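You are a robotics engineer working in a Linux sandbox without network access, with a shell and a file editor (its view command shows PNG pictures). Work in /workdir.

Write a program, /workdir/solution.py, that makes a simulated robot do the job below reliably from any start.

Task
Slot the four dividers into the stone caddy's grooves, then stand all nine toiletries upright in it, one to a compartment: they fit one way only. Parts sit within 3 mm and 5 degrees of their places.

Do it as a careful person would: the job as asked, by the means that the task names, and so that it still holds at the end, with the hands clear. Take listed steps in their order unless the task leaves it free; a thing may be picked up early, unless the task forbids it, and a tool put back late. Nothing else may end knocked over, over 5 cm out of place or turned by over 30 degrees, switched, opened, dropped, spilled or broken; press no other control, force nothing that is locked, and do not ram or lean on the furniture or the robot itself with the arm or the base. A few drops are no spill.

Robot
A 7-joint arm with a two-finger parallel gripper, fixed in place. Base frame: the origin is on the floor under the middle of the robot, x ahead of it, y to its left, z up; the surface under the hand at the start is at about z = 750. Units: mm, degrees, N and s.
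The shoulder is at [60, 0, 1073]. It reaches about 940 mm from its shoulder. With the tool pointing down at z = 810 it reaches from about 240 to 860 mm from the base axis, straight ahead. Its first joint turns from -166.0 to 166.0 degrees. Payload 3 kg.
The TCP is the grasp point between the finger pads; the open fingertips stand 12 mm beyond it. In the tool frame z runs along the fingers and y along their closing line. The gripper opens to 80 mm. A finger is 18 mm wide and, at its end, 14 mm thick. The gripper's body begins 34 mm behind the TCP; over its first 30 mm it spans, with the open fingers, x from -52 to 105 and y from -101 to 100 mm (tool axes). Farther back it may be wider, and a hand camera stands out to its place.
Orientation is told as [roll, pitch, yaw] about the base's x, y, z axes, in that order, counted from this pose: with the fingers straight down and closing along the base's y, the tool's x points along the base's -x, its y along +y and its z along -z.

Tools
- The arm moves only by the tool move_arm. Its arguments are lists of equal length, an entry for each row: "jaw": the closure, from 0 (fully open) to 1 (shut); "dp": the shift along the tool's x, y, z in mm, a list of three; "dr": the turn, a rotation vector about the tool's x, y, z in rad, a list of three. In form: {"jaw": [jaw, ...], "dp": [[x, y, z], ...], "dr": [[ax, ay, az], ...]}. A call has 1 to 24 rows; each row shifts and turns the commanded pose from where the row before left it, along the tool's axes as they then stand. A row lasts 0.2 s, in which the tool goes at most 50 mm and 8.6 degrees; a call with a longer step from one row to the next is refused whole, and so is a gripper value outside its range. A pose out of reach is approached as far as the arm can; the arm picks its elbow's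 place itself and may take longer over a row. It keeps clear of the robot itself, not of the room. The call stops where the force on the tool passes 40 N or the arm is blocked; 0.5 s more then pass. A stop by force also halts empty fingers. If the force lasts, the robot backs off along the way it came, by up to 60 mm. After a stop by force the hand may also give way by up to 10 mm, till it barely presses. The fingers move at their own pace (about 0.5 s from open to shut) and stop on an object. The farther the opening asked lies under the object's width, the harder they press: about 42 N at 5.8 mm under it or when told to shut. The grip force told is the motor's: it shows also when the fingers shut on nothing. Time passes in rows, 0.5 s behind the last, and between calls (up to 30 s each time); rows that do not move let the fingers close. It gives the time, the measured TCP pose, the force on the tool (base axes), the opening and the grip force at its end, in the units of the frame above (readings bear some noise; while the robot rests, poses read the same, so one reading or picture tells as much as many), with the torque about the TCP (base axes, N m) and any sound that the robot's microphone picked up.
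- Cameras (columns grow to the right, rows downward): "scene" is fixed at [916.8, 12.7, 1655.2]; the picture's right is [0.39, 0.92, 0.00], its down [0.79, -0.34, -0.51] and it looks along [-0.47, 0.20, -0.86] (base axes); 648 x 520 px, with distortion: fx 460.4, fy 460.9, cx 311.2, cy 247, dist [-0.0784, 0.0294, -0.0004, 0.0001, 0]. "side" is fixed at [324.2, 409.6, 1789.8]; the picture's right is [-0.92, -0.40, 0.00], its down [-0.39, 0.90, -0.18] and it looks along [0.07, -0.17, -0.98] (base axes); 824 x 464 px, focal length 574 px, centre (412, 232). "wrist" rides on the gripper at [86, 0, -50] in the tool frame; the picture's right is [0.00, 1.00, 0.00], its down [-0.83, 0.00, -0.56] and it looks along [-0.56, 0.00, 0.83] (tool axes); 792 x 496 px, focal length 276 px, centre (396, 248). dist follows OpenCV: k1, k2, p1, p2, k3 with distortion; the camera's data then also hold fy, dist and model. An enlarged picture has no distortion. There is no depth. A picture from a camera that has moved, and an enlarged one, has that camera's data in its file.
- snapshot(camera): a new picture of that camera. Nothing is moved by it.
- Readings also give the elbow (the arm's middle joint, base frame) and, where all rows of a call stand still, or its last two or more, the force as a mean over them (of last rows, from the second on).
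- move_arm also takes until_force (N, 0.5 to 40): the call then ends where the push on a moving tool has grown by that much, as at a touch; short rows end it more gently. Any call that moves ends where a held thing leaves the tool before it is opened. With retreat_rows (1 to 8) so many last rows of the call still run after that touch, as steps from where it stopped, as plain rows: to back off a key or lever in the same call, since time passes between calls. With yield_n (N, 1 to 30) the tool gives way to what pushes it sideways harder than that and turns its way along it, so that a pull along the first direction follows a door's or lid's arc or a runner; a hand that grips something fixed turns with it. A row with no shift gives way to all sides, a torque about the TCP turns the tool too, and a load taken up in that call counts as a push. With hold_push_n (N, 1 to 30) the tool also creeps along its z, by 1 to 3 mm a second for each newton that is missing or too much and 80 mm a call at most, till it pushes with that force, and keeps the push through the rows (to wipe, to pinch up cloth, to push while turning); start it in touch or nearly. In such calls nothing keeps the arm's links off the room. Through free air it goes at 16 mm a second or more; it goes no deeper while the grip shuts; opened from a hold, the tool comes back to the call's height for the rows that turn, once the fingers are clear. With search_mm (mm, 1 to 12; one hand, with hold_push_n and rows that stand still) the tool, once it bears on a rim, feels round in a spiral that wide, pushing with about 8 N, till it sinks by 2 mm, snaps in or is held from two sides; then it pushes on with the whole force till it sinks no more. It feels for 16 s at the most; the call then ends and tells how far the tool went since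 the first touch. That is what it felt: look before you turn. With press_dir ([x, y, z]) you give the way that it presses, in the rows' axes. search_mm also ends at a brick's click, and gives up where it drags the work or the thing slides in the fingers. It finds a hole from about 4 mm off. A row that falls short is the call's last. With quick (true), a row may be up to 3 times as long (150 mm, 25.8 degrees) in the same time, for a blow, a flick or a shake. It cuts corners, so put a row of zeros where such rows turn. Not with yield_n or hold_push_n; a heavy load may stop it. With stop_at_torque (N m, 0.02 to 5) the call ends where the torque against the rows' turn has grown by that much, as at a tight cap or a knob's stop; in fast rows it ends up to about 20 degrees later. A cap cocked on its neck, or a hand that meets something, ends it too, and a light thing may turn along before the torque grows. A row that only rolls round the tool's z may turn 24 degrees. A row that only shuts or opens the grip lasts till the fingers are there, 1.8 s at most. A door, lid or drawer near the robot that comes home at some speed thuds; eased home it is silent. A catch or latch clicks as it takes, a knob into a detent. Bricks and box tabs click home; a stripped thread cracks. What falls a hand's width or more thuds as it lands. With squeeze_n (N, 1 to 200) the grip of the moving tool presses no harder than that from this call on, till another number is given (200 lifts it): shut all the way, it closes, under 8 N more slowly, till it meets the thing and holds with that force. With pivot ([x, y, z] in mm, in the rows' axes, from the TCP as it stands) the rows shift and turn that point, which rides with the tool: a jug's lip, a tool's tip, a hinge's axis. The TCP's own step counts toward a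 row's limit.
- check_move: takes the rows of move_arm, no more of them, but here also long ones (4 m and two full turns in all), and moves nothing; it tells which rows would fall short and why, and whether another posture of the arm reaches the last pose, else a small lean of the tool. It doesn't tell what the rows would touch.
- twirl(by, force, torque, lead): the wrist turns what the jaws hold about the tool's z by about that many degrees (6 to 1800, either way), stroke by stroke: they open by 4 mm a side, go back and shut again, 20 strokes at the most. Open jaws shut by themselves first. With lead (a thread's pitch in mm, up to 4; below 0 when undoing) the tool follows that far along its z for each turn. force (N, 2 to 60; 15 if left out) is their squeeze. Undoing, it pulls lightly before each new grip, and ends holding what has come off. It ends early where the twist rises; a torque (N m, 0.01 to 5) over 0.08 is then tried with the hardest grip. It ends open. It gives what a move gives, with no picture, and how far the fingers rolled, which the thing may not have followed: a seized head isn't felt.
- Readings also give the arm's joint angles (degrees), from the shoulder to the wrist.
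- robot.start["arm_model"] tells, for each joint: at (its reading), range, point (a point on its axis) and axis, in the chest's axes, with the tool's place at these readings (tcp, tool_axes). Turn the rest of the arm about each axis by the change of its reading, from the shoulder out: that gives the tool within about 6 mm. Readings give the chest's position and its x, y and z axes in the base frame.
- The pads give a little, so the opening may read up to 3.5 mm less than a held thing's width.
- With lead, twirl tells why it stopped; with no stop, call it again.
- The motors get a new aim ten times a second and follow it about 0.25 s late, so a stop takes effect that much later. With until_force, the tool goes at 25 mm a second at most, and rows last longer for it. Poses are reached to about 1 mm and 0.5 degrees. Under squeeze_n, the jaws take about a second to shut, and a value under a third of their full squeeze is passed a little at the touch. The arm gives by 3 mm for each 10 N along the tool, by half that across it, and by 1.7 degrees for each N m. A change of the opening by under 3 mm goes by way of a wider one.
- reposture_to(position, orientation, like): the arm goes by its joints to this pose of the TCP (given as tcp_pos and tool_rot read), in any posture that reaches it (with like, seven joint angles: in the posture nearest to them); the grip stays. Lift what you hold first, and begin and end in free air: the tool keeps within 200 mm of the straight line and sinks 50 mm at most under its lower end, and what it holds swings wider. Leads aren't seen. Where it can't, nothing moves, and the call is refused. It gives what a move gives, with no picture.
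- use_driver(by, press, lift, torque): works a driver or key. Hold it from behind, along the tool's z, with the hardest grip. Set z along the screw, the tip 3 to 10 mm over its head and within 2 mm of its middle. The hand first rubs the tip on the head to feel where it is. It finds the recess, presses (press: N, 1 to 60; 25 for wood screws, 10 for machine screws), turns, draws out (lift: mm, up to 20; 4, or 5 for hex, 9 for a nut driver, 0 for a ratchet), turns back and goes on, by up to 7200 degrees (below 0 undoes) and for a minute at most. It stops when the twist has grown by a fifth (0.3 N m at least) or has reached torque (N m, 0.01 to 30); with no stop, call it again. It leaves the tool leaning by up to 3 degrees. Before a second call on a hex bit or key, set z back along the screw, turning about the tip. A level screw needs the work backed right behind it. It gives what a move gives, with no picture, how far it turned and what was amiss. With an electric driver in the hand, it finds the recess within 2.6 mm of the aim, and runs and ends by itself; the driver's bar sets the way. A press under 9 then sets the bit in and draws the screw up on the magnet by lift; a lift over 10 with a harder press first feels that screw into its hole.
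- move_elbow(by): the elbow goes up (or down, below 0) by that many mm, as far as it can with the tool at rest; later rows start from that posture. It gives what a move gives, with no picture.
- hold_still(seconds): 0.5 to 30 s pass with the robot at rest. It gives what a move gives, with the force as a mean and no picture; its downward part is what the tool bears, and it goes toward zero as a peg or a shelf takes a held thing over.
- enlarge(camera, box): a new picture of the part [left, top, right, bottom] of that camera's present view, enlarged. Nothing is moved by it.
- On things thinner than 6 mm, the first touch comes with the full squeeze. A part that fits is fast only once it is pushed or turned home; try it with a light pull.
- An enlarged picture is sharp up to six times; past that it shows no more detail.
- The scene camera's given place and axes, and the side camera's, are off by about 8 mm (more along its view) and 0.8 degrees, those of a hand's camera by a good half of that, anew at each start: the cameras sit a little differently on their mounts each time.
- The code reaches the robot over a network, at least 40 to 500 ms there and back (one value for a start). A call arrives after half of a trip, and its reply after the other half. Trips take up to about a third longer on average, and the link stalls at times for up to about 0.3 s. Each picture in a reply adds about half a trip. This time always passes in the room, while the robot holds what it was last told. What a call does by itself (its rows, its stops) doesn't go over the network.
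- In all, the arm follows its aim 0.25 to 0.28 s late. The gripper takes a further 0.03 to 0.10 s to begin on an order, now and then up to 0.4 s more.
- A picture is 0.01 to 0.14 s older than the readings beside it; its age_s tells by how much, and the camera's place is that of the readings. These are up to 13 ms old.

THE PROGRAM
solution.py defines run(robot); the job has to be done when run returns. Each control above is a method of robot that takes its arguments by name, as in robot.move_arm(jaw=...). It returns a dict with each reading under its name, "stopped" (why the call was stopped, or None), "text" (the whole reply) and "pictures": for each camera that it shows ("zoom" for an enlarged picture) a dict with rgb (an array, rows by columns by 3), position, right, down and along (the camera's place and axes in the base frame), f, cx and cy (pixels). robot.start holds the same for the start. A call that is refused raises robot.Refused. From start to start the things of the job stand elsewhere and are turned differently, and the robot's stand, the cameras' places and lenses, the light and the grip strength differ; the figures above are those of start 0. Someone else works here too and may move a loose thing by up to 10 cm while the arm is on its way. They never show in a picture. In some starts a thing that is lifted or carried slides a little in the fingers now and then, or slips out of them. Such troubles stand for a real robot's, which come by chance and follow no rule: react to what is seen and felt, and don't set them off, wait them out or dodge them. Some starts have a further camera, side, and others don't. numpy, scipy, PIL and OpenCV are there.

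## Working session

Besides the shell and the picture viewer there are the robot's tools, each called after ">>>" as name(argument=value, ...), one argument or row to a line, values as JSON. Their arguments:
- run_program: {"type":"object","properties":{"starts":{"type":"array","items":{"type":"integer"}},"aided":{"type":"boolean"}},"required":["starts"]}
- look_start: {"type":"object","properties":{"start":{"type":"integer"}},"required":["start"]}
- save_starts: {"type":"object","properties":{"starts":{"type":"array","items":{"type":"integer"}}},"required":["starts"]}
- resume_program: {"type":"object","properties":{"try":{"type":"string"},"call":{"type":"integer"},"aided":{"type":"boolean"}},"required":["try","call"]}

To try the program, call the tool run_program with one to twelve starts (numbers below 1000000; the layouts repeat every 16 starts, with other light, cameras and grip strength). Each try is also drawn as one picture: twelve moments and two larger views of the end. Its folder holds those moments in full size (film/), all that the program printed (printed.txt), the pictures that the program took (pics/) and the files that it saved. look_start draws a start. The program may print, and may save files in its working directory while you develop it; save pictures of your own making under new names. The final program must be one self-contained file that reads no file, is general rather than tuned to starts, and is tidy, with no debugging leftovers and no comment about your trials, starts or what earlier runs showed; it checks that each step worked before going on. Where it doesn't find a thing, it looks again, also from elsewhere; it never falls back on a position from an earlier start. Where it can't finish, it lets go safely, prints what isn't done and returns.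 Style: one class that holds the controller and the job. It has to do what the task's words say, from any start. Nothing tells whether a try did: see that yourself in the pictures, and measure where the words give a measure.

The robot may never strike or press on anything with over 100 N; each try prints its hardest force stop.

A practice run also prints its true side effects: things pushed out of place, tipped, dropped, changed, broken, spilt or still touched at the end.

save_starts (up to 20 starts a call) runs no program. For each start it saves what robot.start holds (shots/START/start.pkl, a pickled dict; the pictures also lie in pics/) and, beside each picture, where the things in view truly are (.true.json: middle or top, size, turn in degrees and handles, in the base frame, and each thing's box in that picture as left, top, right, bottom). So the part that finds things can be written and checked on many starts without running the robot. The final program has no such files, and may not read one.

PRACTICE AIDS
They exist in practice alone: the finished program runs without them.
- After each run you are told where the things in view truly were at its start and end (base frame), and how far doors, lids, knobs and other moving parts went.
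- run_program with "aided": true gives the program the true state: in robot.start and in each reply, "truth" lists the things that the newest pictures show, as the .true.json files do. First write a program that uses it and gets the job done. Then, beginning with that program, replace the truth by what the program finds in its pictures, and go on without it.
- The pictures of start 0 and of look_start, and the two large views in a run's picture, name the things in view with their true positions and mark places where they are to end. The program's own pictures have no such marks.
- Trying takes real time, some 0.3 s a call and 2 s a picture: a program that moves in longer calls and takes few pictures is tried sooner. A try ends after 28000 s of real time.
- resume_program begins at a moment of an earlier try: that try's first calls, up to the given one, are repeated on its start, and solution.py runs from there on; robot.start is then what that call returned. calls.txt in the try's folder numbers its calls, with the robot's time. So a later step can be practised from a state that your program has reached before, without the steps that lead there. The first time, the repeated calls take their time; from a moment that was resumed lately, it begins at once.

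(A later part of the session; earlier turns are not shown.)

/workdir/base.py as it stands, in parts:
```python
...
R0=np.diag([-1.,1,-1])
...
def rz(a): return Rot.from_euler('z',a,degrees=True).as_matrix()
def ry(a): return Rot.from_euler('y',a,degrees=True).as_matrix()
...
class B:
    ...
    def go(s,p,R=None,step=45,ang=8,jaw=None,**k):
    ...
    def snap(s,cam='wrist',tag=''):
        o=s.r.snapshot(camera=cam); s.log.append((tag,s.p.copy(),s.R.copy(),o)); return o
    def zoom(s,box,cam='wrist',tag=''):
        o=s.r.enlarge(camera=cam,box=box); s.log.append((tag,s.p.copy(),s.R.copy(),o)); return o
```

```bash
cd /workdir; cut -c1-220 runs/004_start1/printed.txt | head -42; ls runs/004_start1/pics; python3 -c "
import cv2,glob,numpy as np
f=sorted(glob.glob('runs/004_start1/pics/*zoom.png'))
cv2.imwrite('v/hand.png',np.hstack([cv2.imread(x) for x in f]))"
```

```text
  hold [359.8, 325.3, 1040.3] [0.0, 0.0, 0.0] [46.9, -16.0, 0.5, 140.9, 0.1, 55.1, 47.2]
  hold [359.8, 325.3, 1040.3] [0.0, 0.0, 0.0] [46.9, -16.0, 0.5, 140.9, 0.1, 55.1, 47.2]
go [ 640.  272. 1009.] err [ 1.1 -1.5 -1.2] [0.14 0.28 0.3 ] t 3.9 F [-0.6, 0.5, 0.1] w 79.9 None []
  hold [640.8, 270.2, 1007.4] [0.2, 0.0, 45.0] [33.1, 19.5, -9.1, 102.1, 3.7, 58.8, -22.4]
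  hold [640.8, 270.2, 1007.4] [0.2, 0.0, 45.0] [33.1, 19.5, -9.1, 102.1, 3.7, 58.8, -22.4]
go [ 640.  272. 1009.] err [0.  0.6 0.8] [-0.35 -0.07 -0.1 ] t 6.6 F [0.1, -0.4, -0.4] w 79.9 None []
go [ 640.  272. 1009.] err [0.  0.5 0.5] [ 0.14  0.14 -0.  ] t 7.5 F [1.0, -1.0, -0.7] w 79.9 None []
go [ 640.  272. 1009.] err [-0.1  0.5 -0.2] [ 0.14  0.14 -0.  ] t 8.4 F [0.1, -0.3, 0.4] w 79.9 None []
go [639.9 272.5 998.8] err [-1.  -0.4  0.2] [ 0.07 -0.35 -0.  ] t 9.3 F [0.2, -0.1, 0.4] w 79.9 None []
go [638.9 272.1 989. ] err [0.6 0.2 0.3] [ 0.07 -0.07  0.  ] t 10.2 F [-0.1, 0.2, 0.0] w 79.9 None []
go [639.5 272.3 979.3] err [-0.3  0.5 -0.2] [-0.07  0.07 -0.  ] t 11.1 F [0.2, -0.4, -0.5] w 79.9 None []
go [639.2 272.8 969.1] err [-0.6 -1.1 -0.7] [0. 0. 0.] t 12.0 F [0.2, -0.3, -0.1] w 79.9 None []
go [625.9 116.4 959. ] err [-0.06  0.86  1.3 ] [-0.14  0.14  0.2 ] t 15.3 F [0.0, 0.4, 0.4] w 79.9 None []
  hold [625.8, 117.4, 960.4] [0.3, 0.0, 135.1] [12.7, 12.7, -1.0, 119.3, 0.1, 48.3, -123.4]
  hold [625.8, 117.4, 960.4] [0.3, 0.0, 135.1] [12.7, 12.7, -1.0, 119.3, 0.1, 48.3, -123.4]
go [625.9 116.4 959. ] err [ 0.14 -0.24  0.2 ] [-0.   -0.28  0.  ] t 18.0 F [-0.3, 0.2, 0.4] w 79.9 None []
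go [625.9 116.4 959. ] err [ 0.54 -0.04 -0.2 ] [ 0.   -0.28  0.1 ] t 18.9 F [0.2, -0.5, -1.1] w 79.9 None []
go [625.9 116.4 959. ] err [-0.46  0.76  0.1 ] [-0.21  0.21  0.1 ] t 19.8 F [-0.9, -0.1, -0.3] w 79.9 None []
go [625.4 117.2 949.1] err [ 0.8 -0.1 -0.4] [ 0.   0.  -0.1] t 20.7 F [0.4, 0.3, -0.2] w 79.9 None []
go [626.2 117.1 938.7] err [ 0.1 -0.9  0.3] [-0.  -0.   0.1] t 21.6 F [0.1, -0.6, 1.0] w 79.9 None []
go [626.3 116.2 929. ] err [ 0.2 -0.2 -0.1] [0. 0. 0.] t 22.5 F [-0.3, 0.5, -0.8] w 79.9 None []
go [626.5 116.  918.9] err [0.3 0.4 0.2] [0. 0. 0.] t 23.4 F [-0.6, -0.7, -0.7] w 79.9 None []
go [498.6 413.4 959. ] err [ 15.92 -37.52  -3.7 ] [  0.22   0.03 -23.3 ] t 29.3 F [-0.4, -1.3, -0.2] w 79.9 None []
  hold [515.4, 376.2, 955.2] [0.1, 0.2, -68.3] [-27.8, 90.4, 101.1, 110.5, -86.4, 100.3, -208.6]
  hold [515.3, 376.2, 955.2] [0.1, 0.2, -68.3] [-27.8, 90.4, 101.1, 110.6, -86.4, 100.3, -208.6]
go [498.6 413.4 959. ] err [ 16.72 -37.22  -3.8 ] [  0.22   0.03 -23.3 ] t 32.7 F [-0.7, -0.8, -0.1] w 79.9 None []
go [498.6 413.4 959. ] err [ 16.72 -37.22  -3.7 ] [  0.22   0.03 -23.3 ] t 33.6 F [-0.5, -0.3, 0.9] w 79.9 None []
go [498.6 413.4 959. ] err [ 16.72 -37.22  -3.8 ] [  0.22   0.03 -23.3 ] t 34.5 F [-0.8, 0.3, -0.4] w 79.9 None []
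go [515.3 376.2 945.2] err [ 0.2 -0.5  0.4] [0. 0. 0.] t 35.3 F [-0.7, 0.9, 0.2] w 79.9 None []
go [515.5 375.7 935.6] err [-0.1  0.  -0.6] [0. 0. 0.] t 36.3 F [0.3, 0.1, -0.2] w 79.9 None []
go [515.4 375.7 925. ] err [ 0.4 -0.8  0.9] [0. 0. 0.] t 37.2 F [0.1, 0.1, 0.3] w 79.9 None []
go [515.8 374.9 915.9] err [-0.2  1.7  0.9] [0. 0. 0.] t 38.8 F [0.4, -0.6, 0.8] w 79.9 None []
go [675.4 307.4 939. ] err [-159.06   68.14  -21.8 ] [   4.93   23.36 -111.93] t 40.5 F [0.3, -0.3, 0.4] w 79.9 None []
  hold [516.3, 375.5, 917.0] [0.1, 0.2, -68.3] [-28.4, 94.2, 98.5, 111.7, -90.8, 99.2, -208.7]
  hold [516.3, 375.5, 917.0] [0.1, 0.2, -68.3] [-28.4, 94.2, 98.5, 111.7, -90.8, 99.2, -208.7]
go [675.4 307.4 939. ] err [-159.06   68.14  -22.  ] [   4.93   23.36 -111.93] t 43.2 F [-0.7, -0.1, 0.5] w 79.9 None []
go [675.4 307.4 939. ] err [-159.06   68.14  -22.  ] [   4.93   23.36 -111.93] t 44.1 F [-0.6, -0.3, 0.1] w 79.9 None []
go [675.4 307.4 939. ] err [-159.06   68.14  -22.  ] [   4.93   23.36 -111.93] t 45.0 F [-0.7, -0.8, -1.0] w 79.9 None []
go [516.3 375.5 907. ] err [-0.3  0.  -0.7] [-0.09 -0.04  0.  ] t 45.9 F [0.5, 0.4, -0.9] w 79.9 None []
go [516.  375.5 896.3] err [ 0.1  0.1 -0.4] [0. 0. 0.] t 46.8 F [0.2, 0.2, 0.4] w 79.9 None []
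go [516.1 375.6 885.9] err [0.6 0.9 0.3] [0. 0. 0.] t 47.7 F [-0.2, -0.7, 0.7] w 79.9 None []
go [516.7 376.5 876.2] err [-0.2  0.1  0.8] [ 0.09  0.04 -0.  ] t 48.6 F [0.8, 0.4, 0.3] w 79.9 None []
000_scene.json
000_scene.png
000_side.json
000_side.png
000_wrist.json
000_wrist.png
054_zoom.json
054_zoom.png
058_zoom.json
058_zoom.png
061_zoom.json
061_zoom.png
```

View /workdir/v/hand.png

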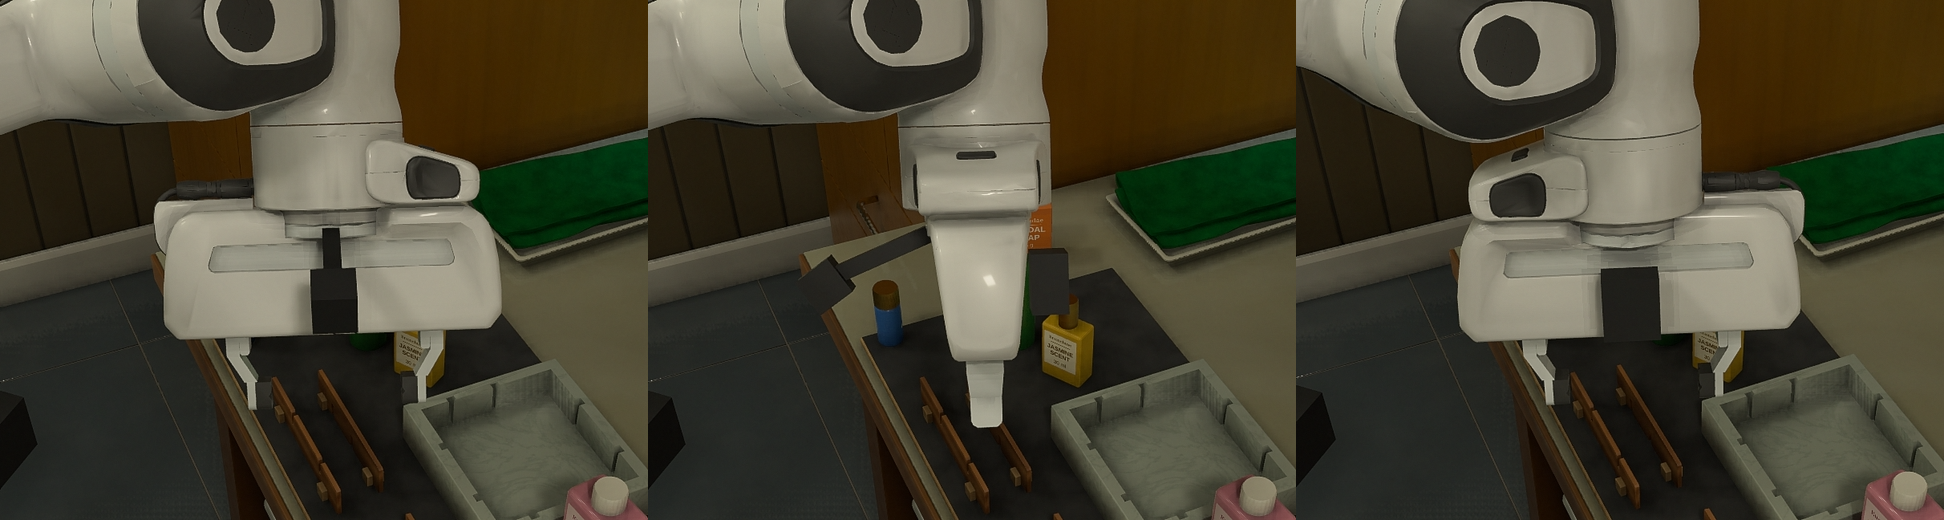

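```bash
cd /workdir; python3 - <<'E'
import pickle,numpy as np,json
from base import *
L=pickle.load(open('runs/003_start1/log.pkl','rb'))
for tag,p,R,o in L:
    c=list(o['pictures'].values())[0]
    Rc=np.array([c['right'],c['down'],c['along']]).T
    print(np.round(R.T@(c['position']-p),2), np.round(Rot.from_matrix(R.T@Rc).as_euler('zyx',degrees=True),2),c['f'])
# things relative to the caddy
A=[]
for s in range(16):
    th={}
    for c in ['scene','side','wrist']:
        for t in json.load(open(f'shots/{s}/pics/000_{c}.true.json'))['things']: th[(t['name'],tuple(t['centre']))]=t
    d=[t for t in th.values() if t['name']=='long divider'][0]
    Rb=rz(d['yaw']); c=Rb.T@np.array(d['centre'])+[100,164,0]; c=np.round(c/5)*5
    print(s,d['yaw'],c[:2],' '.join('%s(%d,%d%s)'%(t['name'][:3],*(Rb.T@np.array(t['centre'])-c)[:2],'L' if t['tilt'] else '') for t in th.values() if 'size' in t and 'divid' not in t['name'] and t['name'][:3] not in('bla','sto')))
E
cat base.py > solution.py; cat >> solution.py <<'E'
def run(robot):
    b=B(robot)
    T=robot.start['truth']
    d=[t for t in T if t['name']=='long divider' and t['yaw'] in (-45,0)][0]
    by=d['yaw']; Rb=rz(by); c=np.round((Rb.T@np.array(d['centre'])+[100,164,0])/5)*5; c[2]=759; C=Rb@c
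    def W(u,v,z): return C+Rb@np.array([u,v,z])
    CAM=np.array([86,0,-50.])
    def view(cam,yaw,tilt):
        R=rz(yaw)@ry(tilt)@R0
        b.go(cam-R@CAM,R)
    def zoom_on(P,rad,tag):
        Rc=b.R@np.array([[0,1,0],[-.8273,0,-.5617],[-.5617,0,.8273]]).T
        q=Rc.T@(P-(b.p+b.R@CAM)); x,y=396+275.6*q[0]/q[2],248+275.6*q[1]/q[2]; h=max(275.6*rad/q[2],42); w=h*1.59
        box=[int(max(0,x-w)),int(max(0,y-h)),int(min(792,x+w)),int(min(496,y+h))]
        b.zoom(box,tag=tag)
    b.go(b.p+[0,0,30])
    for u in (0,-230,230):
        view(W(u,-160,400),by+90,15); b.snap(tag='survey')
    for yaw,tilt,dist in [(90,20,230),(170,5,230),(10,5,230),(90,-5,190),(130,0,300)]:
        R=rz(by+yaw)@ry(tilt)@R0
        al=R@np.array([-.40,0,.916])
        b.go(W(0,0,40)-al*dist-R@CAM,R); zoom_on(W(0,0,35),110,'caddy')
    for u in (-100,100):
        view(W(u,-215,200),by+90,0); zoom_on(W(u,-143,15),70,'div')
        view(W(u,-60,200),by+90,10); zoom_on(W(u,-143,15),70,'div')
    for t in T:
        if 'size' not in t or 'divider' in t['name'] or t['name'] in('stone caddy','black work board'): continue
        P=np.array(t['centre']); az=np.degrees(np.arctan2(P[1],P[0]-60))
        for dy,back,h in [(-35,170,230),(35,170,230),(0,70,260)]:
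            cam=P+rz(az+dy)@np.array([-back,0,0]); cam[2]=759+h
            view(cam,az+dy,0 if back>100 else 5); zoom_on(P,75,t['name'])
    pickle.dump((T,C,by,b.log),open('log.pkl','wb'))
E
```

```text
[ 86.04   0.1  -49.55] [ 9.002e+01 -3.417e+01  1.000e-02] 275.6
[ 85.47   0.19 -49.46] [ 8.997e+01 -3.420e+01 -1.000e-02] 275.6
[ 85.42   0.33 -49.38] [ 8.996e+01 -3.418e+01 -2.000e-02] 621.3
[ 85.42   0.33 -49.38] [ 8.996e+01 -3.418e+01 -2.000e-02] 1366.8
[ 85.8    0.14 -49.05] [ 9.005e+01 -3.416e+01  7.000e-02] 275.6
[ 85.8    0.14 -49.05] [ 9.007e+01 -3.416e+01  7.000e-02] 594.3
[ 85.25   0.15 -49.9 ] [ 8.994e+01 -3.408e+01 -6.000e-02] 275.6
[ 84.96   0.15 -49.9 ] [ 8.992e+01 -3.401e+01 -8.000e-02] 594.3
[ 84.89   0.22 -49.9 ] [ 8.992e+01 -3.398e+01 -8.000e-02] 594.3
[ 86.03   0.25 -49.35] [ 8.994e+01 -3.420e+01 -2.000e-02] 275.6
[ 86.03   0.25 -49.35] [ 8.994e+01 -3.420e+01 -2.000e-02] 911.2
0 -45.0 [210. 595.] col(284,37) lip(-255,-170) soa(-216,-112) cot(164,-34) nai(271,-55) sce(-250,-14) ros(213,73) tal(-149,44) hai(-364,-20)
1 -45.0 [260. 645.] col(369,-133) lip(-272,-162) soa(-353,18) cot(215,-34) nai(128,-81) sce(-155,-26) ros(89,162L) tal(128,-8) hai(-221,-51)
2 0.0 [310. 695.] col(253,-167) lip(-209,-113) soa(134,-45) cot(242,20) nai(222,-83) sce(-235,-15) ros(-108,128) tal(-159,5) hai(-224,-186)
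3 -45.0 [210. 645.] col(150,-10) lip(-176,-34) soa(-241,16) cot(336,-27) nai(237,18) sce(-328,-122) ros(159,84) tal(-368,-32) hai(-345,36)
4 -45.0 [310. 645.] col(149,-39) lip(-176,40) soa(-245,-173) cot(157,43) nai(339,-80) sce(-350,43) ros(-38,163) tal(-288,-55) hai(-256,20)
5 -45.0 [310. 645.] col(381,-41) lip(-332,-171L) soa(-150,-45) cot(215,-22) nai(232,45) sce(-337,-10) ros(172,133) tal(-132,45) hai(-271,28)
6 -45.0 [260. 595.] col(226,37) lip(-228,-156) soa(-179,-1) cot(353,-85) nai(274,-170) sce(-346,-149L) ros(85,150) tal(-246,-68) hai(-359,42)
7 -45.0 [210. 695.] col(322,17) lip(-331,-19) soa(-219,35) cot(362,-39L) nai(265,-183) sce(-177,-67) ros(19,125) tal(-351,47) hai(-229,-169)
8 0.0 [260. 645.] col(165,-73) lip(-346,-167) soa(-241,-37) cot(267,4) nai(170,0) sce(-258,-113) ros(152,157L) tal(-170,17) hai(-228,-186)
9 -45.0 [210. 645.] col(264,-135) lip(-340,-21L) soa(-165,-70) cot(190,28) nai(265,39) sce(-250,-149) ros(-24,151) tal(-118,45) hai(-224,-38)
10 -45.0 [260. 795.] col(229,-116) lip(-212,-133) soa(-225,35) cot(351,-99) nai(218,45) sce(-264,-59) ros(-77,135) tal(-173,-46) hai(-353,-124)
11 -45.0 [260. 645.] col(135,-22) lip(-214,-162) soa(-124,-63) cot(240,19) nai(336,-99) sce(-177,0) ros(-74,142) tal(-349,-121) hai(-385,-49L)
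12 -45.0 [310. 645.] col(269,-167) lip(-362,-26) soa(-165,-77) cot(318,-5L) nai(356,-86) sce(-360,32) ros(57,158) tal(-167,18) hai(-256,-170)
13 -45.0 [210. 745.] col(368,-1) lip(-214,-125) soa(-255,-45) cot(241,-78) nai(135,-44) sce(-370,-160) ros(271,51) tal(-123,-73) hai(-374,-44)
14 -45.0 [310. 695.] col(236,-175) lip(-355,-33) soa(-361,35) cot(186,36) nai(378,-23) sce(-358,-171) ros(-48,135) tal(-150,44) hai(-155,-42)
15 -45.0 [260. 745.] col(227,-134) lip(-313,-94) soa(-149,-44) cot(238,15) nai(239,-55) sce(-354,-4) ros(-153,62) tal(-230,-134) hai(-368,49L)
```

>>> run_program(
  starts=[0,6,9],
  aided=true,
)

```text
start 0: the program ran to its end; ended at 125 s after 79 calls; force stops 0; side effects: none; picture: runs/005_start0/film.png
truly, at the start (base frame, mm): long divider middle [382.0, 227.0, 774.0], turned -45.0 degrees; short divider middle [524.0, 86.0, 774.0], turned 135.0 degrees; long divider middle [554.0, 115.0, 774.0], turned 135.0 degrees; short divider middle [412.0, 257.0, 774.0], turned -45.0 degrees; cold cream jar middle [797.0, 97.0, 784.0], turned -45.0 degrees; lip balm middle [268.0, 333.0, 791.0], turned -24.0 degrees; soap carton middle [337.0, 346.0, 794.0], turned 79.0 degrees; cotton bud box middle [661.0, 132.0, 799.0], turned 130.0 degrees; nail polish middle [722.0, 41.0, 799.0], turned 134.0 degrees; scent bottle middle [382.0, 439.0, 804.0], turned 110.0 degrees; rose water bottle middle [772.0, 173.0, 810.0], turned -22.0 degrees; talc tin middle [495.0, 410.0, 816.0], turned -40.0 degrees; hair oil bottle middle [297.0, 516.0, 810.0], turned 166.0 degrees; right wardrobe door middle [108.0, 802.0, 1231.0], turned to 0.0 degrees (shut 0.0, open 86.0)
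truly, at the end (base frame, mm): long divider middle [382.0, 227.0, 774.0], turned -45.0 degrees; short divider middle [524.0, 86.0, 774.0], turned 135.0 degrees; long divider middle [554.0, 115.0, 774.0], turned 135.0 degrees; short divider middle [412.0, 257.0, 774.0], turned -45.0 degrees; cold cream jar middle [797.0, 97.0, 784.0], turned -45.0 degrees; lip balm middle [268.0, 333.0, 791.0], turned -24.0 degrees; soap carton middle [337.0, 346.0, 794.0], turned 79.0 degrees; cotton bud box middle [661.0, 132.0, 799.0], turned 130.0 degrees; nail polish middle [722.0, 41.0, 799.0], turned 134.0 degrees; scent bottle middle [382.0, 439.0, 804.0], turned 110.0 degrees; rose water bottle middle [772.0, 173.0, 810.0], turned -22.0 degrees; talc tin middle [495.0, 410.0, 816.0], turned -40.0 degrees; hair oil bottle middle [297.0, 516.0, 810.0], turned 166.0 degrees; face cloth middle [517.0, 719.0, 764.0], its own corners [[455.0, 590.0, 773.0], [391.0, 656.0, 773.0], [577.0, 841.0, 770.0], [640.0, 774.0, 767.0]], 36% lying open; white tray middle [528.0, 711.0, 758.0], turned -42.0 degrees; stone caddy middle [569.0, 272.0, 779.0], turned -45.0 degrees
truly, parts that move: right wardrobe door turns from 0 (shut) to 86 (open) degrees: 0 at the start, 0 to 0 on the way, 0 at the end; cutlery drawer slides from 0 (shut) to 310 (open) mm: 0 at the start, 0 to 0 on the way, 0 at the end
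, 0.5] w 80.2 None []
go [272.4 249.1 939. ] err [ 3.09 -1.62  0.1 ] [-0.02  0.4   0.59] t 55.8 F [0.2, 0.9, -0.4] w 80.2 None []
go [274.  342.6 961.7] err [ 1.41  1.2  -0.29] [ 0.25 -0.16 -0.51] t 58.3 F [0.1, 0.5, -0.4] w 80.2 None []
go [256.4 322.4 939. ] err [-1.58 -0.2   0.7 ] [ 0.03 -0.1   0.18] t 60.9 F [-0.7, 0.2, 0.2] w 80.2 None []
go [331.6 262.2 939. ] err [0.39 0.63 0.3 ] [0.03 0.5  0.18] t 64.2 F [0.0, 0.2, 0.2] w 80.2 None []
go [344.1 354.8 961.7] err [ 0.03 -1.63  2.31] [-0.33 -0.25 -0.28] t 66.8 F [0.1, -0.3, 0.6] w 80.2 None []
go [583.5 164.3 939. ] err [ 2.54  1.7  -3.  ] [ 0.15 -0.17 -0.09] t 70.3 F [0.7, -0.1, -0.1] w 80.2 None []
go [604.1  70.2 939. ] err [-1.43 -1.28  0.4 ] [0.42 0.16 0.21] t 73.5 F [0.1, -0.9, -0.2] w 80.2 None []
go [672.1 134.4 961.7] err [-0.35  0.57 -0.09] [-0.51 -0.01  0.06] t 75.9 F [-0.1, -0.1, -0.7] w 80.2 None []
go [650.3  84.8 939. ] err [-0.54  0.87 -1.3 ] [ 0.39 -0.12 -0.24] t 78.5 F [0.0, 0.4, -0.9] w 80.2 None []
go [656.3 -11.3 939. ] err [ 2.2  -0.56 -0.3 ] [-0.34  0.11  0.46] t 81.7 F [-0.1, 0.3, 0.2] w 80.2 None []
go [733.3  41.7 961.7] err [-0.09 -0.2   0.11] [-0.3  -0.02 -0.62] t 84.1 F [1.2, 0.0, -0.2] w 80.2 None []
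go [302.5 412.  939. ] err [-1.15 -1.31  4.3 ] [ 0.44 -0.06  0.26] t 88.9 F [0.8, -0.5, 0.1] w 80.2 None []
go [380.2 355.  939. ] err [-2.75  0.18 -1.  ] [-0.1   0.1   0.16] t 93.0 F [-0.3, -0.1, 0.0] w 80.2 None []
go [388.7 448.1 961.7] err [ 1.91 -3.02  0.81] [-0.08  0.06 -0.24] t 95.5 F [-0.1, 0.3, 0.5] w 80.2 None []
go [693.8 203.6 939. ] err [-1.96  1.53 -0.7 ] [ 0.15 -0.17  0.04] t 99.0 F [0.7, 0.4, 0.1] w 80.2 None []
go [716.5 109.9 939. ] err [ 0.49 -0.14  1.4 ] [0.07 0.08 0.14] t 102.1 F [-0.3, 0.5, 0.1] w 80.2 None []
go [783.  175.7 961.7] err [ 2.8  -0.27  0.01] [-0.24 -0.26 -0.33] t 104.5 F [0.3, -0.1, -0.1] w 80.2 None []
go [411.9 397.9 939. ] err [-4.78 -3.17  1.6 ] [0.18 0.13 0.29] t 108.6 F [-0.2, -0.9, -0.2] w 80.2 None []
go [478.  327.7 939. ] err [2.53 3.06 1.3 ] [ 0.08 -0.12 -0.01] t 112.8 F [-0.4, 0.3, 1.0] w 80.2 None []
go [503.2 417.8 961.7] err [ 0.17  4.14 -0.89] [-0.08 -0.21  0.01] t 115.2 F [1.4, 0.5, 0.5] w 80.2 None []
go [224.5 473.6 939. ] err [-1.4  -2.58 -0.5 ] [ 0.04  0.14 -0.13] t 118.1 F [0.3, -0.1, 0.1] w 80.2 None []
go [312.1 433.4 939. ] err [ 1.04 -1.66  0.6 ] [0.16 0.23 0.27] t 121.3 F [-0.3, 0.4, -0.2] w 80.2 None []
go [301.7 526.3 961.7] err [ 0.78 -1.48  0.51] [-0.4  -0.15 -0.3 ] t 123.7 F [-0.3, -0.4, 0.5] w 80.2 None []

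start 6: the program ran to its end; ended at 94 s after 79 calls; force stops 0; side effects: none; picture: runs/005_start6/film.png
truly, at the start (base frame, mm): long divider middle [418.0, 192.0, 774.0], turned -45.0 degrees; short divider middle [559.0, 50.0, 774.0], turned 135.0 degrees; long divider middle [589.0, 80.0, 774.0], turned 135.0 degrees; short divider middle [448.0, 221.0, 774.0], turned -45.0 degrees; cold cream jar middle [791.0, 103.0, 784.0], turned -69.0 degrees; lip balm middle [332.0, 288.0, 791.0], turned 151.0 degrees; soap carton middle [477.0, 363.0, 794.0], turned -30.0 degrees; cotton bud box middle [794.0, -73.0, 790.0], turned -13.0 degrees; nail polish middle [678.0, -78.0, 799.0], turned 104.0 degrees; scent bottle middle [254.0, 376.0, 771.0], turned 146.0 degrees; rose water bottle middle [771.0, 283.0, 801.0], turned -174.0 degrees; talc tin middle [382.0, 363.0, 816.0], turned -151.0 degrees; hair oil bottle middle [380.0, 521.0, 810.0], turned 81.0 degrees; black work board middle [569.0, 202.0, 760.0], turned -45.0 degrees; stone caddy middle [605.0, 237.0, 779.0], turned -45.0 degrees
truly, at the end (base frame, mm): long divider middle [418.0, 192.0, 774.0], turned -45.0 degrees; short divider middle [559.0, 50.0, 774.0], turned 135.0 degrees; long divider middle [589.0, 80.0, 774.0], turned 135.0 degrees; short divider middle [448.0, 221.0, 774.0], turned -45.0 degrees; cold cream jar middle [791.0, 103.0, 784.0], turned -69.0 degrees; lip balm middle [332.0, 288.0, 791.0], turned 151.0 degrees; soap carton middle [477.0, 363.0, 794.0], turned -30.0 degrees; cotton bud box middle [794.0, -73.0, 790.0], turned -13.0 degrees; nail polish middle [678.0, -78.0, 799.0], turned 104.0 degrees; scent bottle middle [254.0,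 376.0, 771.0], turned 146.0 degrees; rose water bottle middle [771.0, 283.0, 801.0], turned -174.0 degrees; talc tin middle [382.0, 363.0, 816.0], turned -151.0 degrees; hair oil bottle middle [380.0, 521.0, 810.0], turned 81.0 degrees; face cloth middle [553.0, 684.0, 764.0], its own corners [[490.0, 555.0, 773.0], [427.0, 621.0, 773.0], [613.0, 806.0, 770.0], [676.0, 738.0, 767.0]], 36% lying open; white tray middle [564.0, 675.0, 758.0], turned -42.0 degrees; stone caddy middle [605.0, 237.0, 779.0], turned -45.0 degrees
truly, parts that move: cutlery drawer slides from 0 (shut) to 310 (open) mm: 0 at the start, 0 to 0 on the way, 0 at the end
[0.3, 0.6, 0.1] w 79.7 None []
go [319.8 204.9 939. ] err [ 1.42 -0.49  3.3 ] [0.14 0.28 0.06] t 43.0 F [0.0, 0.5, -0.5] w 79.7 None []
go [339.8 296.2 961.7] err [-0.37 -1.23  0.41] [-0.21 -0.22 -0.21] t 44.8 F [-0.3, -0.1, -0.3] w 79.7 None []
go [393.5 354.2 939. ] err [ 0.33  0.34 -0.7 ] [0.   0.   0.16] t 46.7 F [-0.4, -0.4, 0.4] w 79.7 None []
go [456.7 281.5 939. ] err [-1.34  0.52  0.8 ] [-0.05  0.22  0.26] t 49.3 F [0.2, -0.2, -0.6] w 79.7 None []
go [485.5 370.4 961.7] err [ 0.57 -2.03 -0.99] [-0.16 -0.27 -0.41] t 51.0 F [0.0, 0.5, 0.3] w 79.7 None []
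go [730.3 -18.2 939. ] err [ 1.    0.85 -4.  ] [0.18 0.37 0.18] t 54.0 F [1.1, 0.2, 1.4] w 79.7 None []
go [ 720.8 -114.1  939. ] err [-0.86  1.13  0.6 ] [ 0.1  -0.17  0.28] t 56.7 F [0.1, -0.4, 0.4] w 79.7 None []
go [805.3 -74.1 961.7] err [ 2.84 -0.48  1.71] [ 0.09 -0.11 -0.43] t 58.4 F [0.5, -0.1, 0.6] w 79.7 None []
go [615.8 -21.6 939. ] err [-0.57 -0.72  0.9 ] [-0.21 -0.08  0.29] t 60.4 F [-0.2, 0.4, 1.1] w 79.7 None []
go [ 603.7 -117.2  939. ] err [-1.3   0.88 -2.2 ] [0.18 0.09 0.09] t 62.9 F [-0.3, 0.4, -0.3] w 79.7 None []
go [689.2 -79.4 961.7] err [-0.23 -0.08  0.91] [-0.2   0.03 -0.49] t 64.7 F [-0.8, 0.3, 0.0] w 79.7 None []
go [179.6 336.9 939. ] err [-1.63 -3.04  0.9 ] [ 0.13 -0.04 -0.11] t 68.6 F [-0.3, -1.0, 0.4] w 79.7 None []
go [265.3 292.8 939. ] err [1.13 0.44 0.1 ] [-0.01  0.1   0.79] t 71.2 F [-0.3, 0.0, 0.5] w 79.7 None []
go [259.2 386.1 961.7] err [ 0.01 -0.66 -1.19] [-0.09 -0.18 -0.39] t 73.1 F [0.2, -0.8, 0.1] w 79.7 None []
go [689.3 302.3 939. ] err [-1.75  0.18 -2.2 ] [ 0.24  0.56 -0.2 ] t 75.9 F [-0.2, 0.8, 0.7] w 79.7 None []
go [724.9 212.8 939. ] err [1.71 2.11 1.1 ] [-0.05 -0.08  0.3 ] t 78.4 F [-0.5, 0.5, 0.0] w 79.7 None []
go [781.5 287.2 961.7] err [ 0.39 -0.48  1.11] [-0.15 -0.17 -0.39] t 80.2 F [0.7, -0.3, -0.1] w 79.7 None []
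go [300.3 343.5 939. ] err [ 1.2 -2.8  1.1] [-0.1  -0.44  0.07] t 83.3 F [0.0, 0.2, 0.3] w 79.7 None []
go [372.4 279.6 939. ] err [-0.88  0.95 -3.9 ] [0.24 0.38 0.28] t 85.9 F [0.0, 0.4, -0.3] w 79.7 None []
go [389.5 371.5 961.7] err [-2.21 -0.66  0.71] [-0.29  0.13 -0.32] t 87.8 F [-0.7, -0.3, -0.7] w 79.7 None []
go [302.9 487.6 939. ] err [-0.13 -0.98 -1.  ] [-0.2  -0.3   0.06] t 89.3 F [0.5, 0.1, -0.4] w 79.7 None []
go [385.  437.2 939. ] err [0.76 0.15 0.5 ] [0.38 0.42 0.06] t 91.8 F [-0.3, 0.1, -0.2] w 79.7 None []
go [385.9 530.6 961.7] err [ 0.08  0.46 -0.39] [-0.23 -0.56 -0.09] t 93.7 F [-0.6, -0.7, -1.2] w 79.7 None []

start 9: the program ran to its end; ended at 99 s after 79 calls; force stops 0; side effects: none; picture: runs/005_start9/film.png
truly, at the start (base frame, mm): long divider middle [418.0, 262.0, 774.0], turned -45.0 degrees; short divider middle [559.0, 121.0, 774.0], turned 135.0 degrees; long divider middle [589.0, 151.0, 774.0], turned 135.0 degrees; short divider middle [448.0, 292.0, 774.0], turned -45.0 degrees; cold cream jar middle [696.0, 25.0, 784.0], turned -51.0 degrees; lip balm middle [349.0, 533.0, 763.0], turned 39.0 degrees; soap carton middle [438.0, 375.0, 794.0], turned 139.0 degrees; cotton bud box middle [760.0, 193.0, 799.0], turned -163.0 degrees; nail polish middle [820.0, 148.0, 799.0], turned 1.0 degrees; scent bottle middle [322.0, 379.0, 804.0], turned 104.0 degrees; rose water bottle middle [695.0, 432.0, 801.0], turned -28.0 degrees; talc tin middle [553.0, 423.0, 816.0], turned -134.0 degrees; hair oil bottle middle [419.0, 439.0, 819.0], turned 73.0 degrees; black work board middle [569.0, 272.0, 760.0], turned -45.0 degrees; stone caddy middle [605.0, 308.0, 779.0], turned -45.0 degrees
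truly, at the end (base frame, mm): long divider middle [418.0, 262.0, 774.0], turned -45.0 degrees; short divider middle [559.0, 121.0, 774.0], turned 135.0 degrees; long divider middle [589.0, 151.0, 774.0], turned 135.0 degrees; short divider middle [448.0, 292.0, 774.0], turned -45.0 degrees; cold cream jar middle [696.0, 25.0, 784.0], turned -51.0 degrees; lip balm middle [349.0, 533.0, 763.0], turned 39.0 degrees; soap carton middle [438.0, 375.0, 794.0], turned 139.0 degrees; cotton bud box middle [760.0, 193.0, 799.0], turned -163.0 degrees; nail polish middle [820.0, 148.0, 799.0], turned 1.0 degrees; scent bottle middle [322.0, 379.0, 804.0], turned 104.0 degrees; rose water bottle middle [695.0, 432.0, 801.0], turned -28.0 degrees; talc tin middle [553.0, 423.0, 816.0], turned -134.0 degrees; hair oil bottle middle [419.0, 439.0, 819.0], turned 73.0 degrees; stone caddy middle [605.0, 308.0, 779.0], turned -45.0 degrees; black work board middle [569.0, 272.0, 760.0], turned -45.0 degrees; cutlery drawer middle [539.0, 376.0, 638.0], slid to 0.0 (shut 0.0, open 310.0)
truly, parts that move: cutlery drawer slides from 0 (shut) to 310 (open) mm: 0 at the start, 0 to 0 on the way, 0 at the end
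 -1.1] w 80.0 None []
go [358.6 449.5 939. ] err [-1.06  0.65  1.2 ] [0.06 0.31 0.17] t 46.3 F [-0.3, -0.1, 0.7] w 80.0 None []
go [354.4 542.9 961.7] err [-0.09 -0.75 -0.89] [-0.14 -0.04 -0.32] t 48.0 F [0.0, 0.1, 0.1] w 80.0 None []
go [355.2 360.7 939. ] err [ 0.68  1.16 -0.4 ] [0.1  0.02 0.33] t 50.9 F [0.1, -0.3, 0.1] w 80.0 None []
go [423.1 292.3 939. ] err [ 0.62 -0.43 -0.1 ] [ 0.1  -0.02 -0.07] t 53.4 F [0.2, -0.5, -0.3] w 80.0 None []
go [446.  383.  961.7] err [-0.43 -0.07  1.31] [-0.07  0.07 -0.27] t 55.2 F [-0.8, -0.6, 0.2] w 80.0 None []
go [680.9 221.2 939. ] err [ 1.24 -0.26 -0.1 ] [ 0.32 -0.01  0.09] t 57.7 F [-0.4, 0.8, 0.7] w 80.0 None []
go [706.5 128.3 939. ] err [-1.07  1.74  0.  ] [-0.22  0.05  0.19] t 60.2 F [-0.3, 0.1, -0.9] w 80.0 None []
go [770.9 196.  961.7] err [ 0.89 -0.91  0.71] [-0.33 -0.3  -0.28] t 62.0 F [0.5, 0.1, 0.2] w 80.0 None []
go [743.3 182.1 939. ] err [-0.55  0.66 -0.1 ] [ 0.27 -0.12 -0.02] t 63.7 F [-0.7, 0.4, -0.3] w 80.0 None []
go [761.7  87.6 939. ] err [ 0.03 -0.56 -0.4 ] [-0.    0.14  0.38] t 66.2 F [-0.3, -0.2, 0.8] w 80.0 None []
go [831.1 150.2 961.7] err [-2.91 -4.46 -0.39] [ 0.12 -0.08  1.07] t 68.8 F [0.0, 0.4, -0.8] w 80.0 None []
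go [243.2 349.8 939. ] err [-0.54 -0.3  -0.9 ] [-0.09 -0.03  0.26] t 73.0 F [-0.4, -0.4, -0.3] w 80.0 None []
go [322.5 295.  939. ] err [0.4 0.7 0.5] [ 0.   -0.2   0.16] t 75.6 F [-0.7, -0.1, 0.4] w 80.0 None []
go [328.4 388.3 961.7] err [ 0.47 -0.41  0.01] [ 0.06  0.44 -0.48] t 77.3 F [0.6, -0.1, 0.1] w 80.0 None []
go [611.  433.1 939. ] err [0.49 1.27 1.4 ] [-0.1  -0.1  -0.03] t 79.4 F [-1.4, 1.2, 0.4] w 80.0 None []
go [665.2 353.5 939. ] err [-0.81  0.84 -0.4 ] [ 0.12 -0.26  0.47] t 82.0 F [-0.6, 0.8, 1.0] w 80.0 None []
go [704.4 438.4 961.7] err [ 0.74 -0.96  0.61] [-0.14  0.03 -0.42] t 83.8 F [-0.5, -0.3, -0.3] w 80.0 None []
go [469.4 414.8 939. ] err [ 0.39 -1.46  0.  ] [ 0.11 -0.09  0.07] t 86.1 F [0.5, -0.2, -0.2] w 80.0 None []
go [532.2 341.6 939. ] err [-0.45  0.67 -1.  ] [-0.12  0.34  0.17] t 88.6 F [0.3, -0.4, 0.4] w 80.0 None []
go [561.6 430.4 961.7] err [ 1.31 -0.57  1.61] [ 0.27 -0.16 -0.04] t 91.1 F [0.3, 1.0, -0.9] w 80.0 None []
go [338.1 416.2 939. ] err [ 0.06  0.67 -1.3 ] [0.1  0.03 0.08] t 93.9 F [-0.7, 0.4, 0.4] w 80.0 None []
go [412.7 355.2 939. ] err [-0.24 -0.23 -0.5 ] [ 0.01  0.1  -0.22] t 97.2 F [0.3, -1.1, 0.8] w 80.0 None []
go [426.2 447.8 961.7] err [-0.76  1.14  0.71] [-0.14 -0.01 -0.02] t 99.1 F [-0.2, -0.4, -0.7] w 80.0 None []
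```

```bash
cd /workdir; cat > mont.py <<'E'
import cv2,numpy as np
def mont(ims,cols,name,scale=1.0,rgb=True):
    ims=[cv2.resize(np.ascontiguousarray(i),None,fx=scale,fy=scale,interpolation=cv2.INTER_AREA) if scale!=1 else i for i in ims]
    h=max(i.shape[0] for i in ims); w=max(i.shape[1] for i in ims)
    rows=(len(ims)+cols-1)//cols
    M=np.zeros((rows*h,cols*w,3),np.uint8)
    for k,i in enumerate(ims): M[k//cols*h:k//cols*h+i.shape[0],k%cols*w:k%cols*w+i.shape[1]]=i
    cv2.imwrite('/workdir/v/'+name+'.png',M[:,:,::-1] if rgb else M)
E
python3 - <<'E'
import pickle
from mont import *
T,C,by,L=pickle.load(open('runs/005_start9/log.pkl','rb'))
g=lambda l:list(l[3]['pictures'].values())[0]['rgb']
it=L[12:]
mont([g(l)[:,146:646] for l in it[0::3]+it[1::3]],6,'items',0.64)
mont([g(l) for l in L[:3]]+[g(L[i]) for i in (3,4,8)],2,'survey',1)
E
```

```text
(no output)
```

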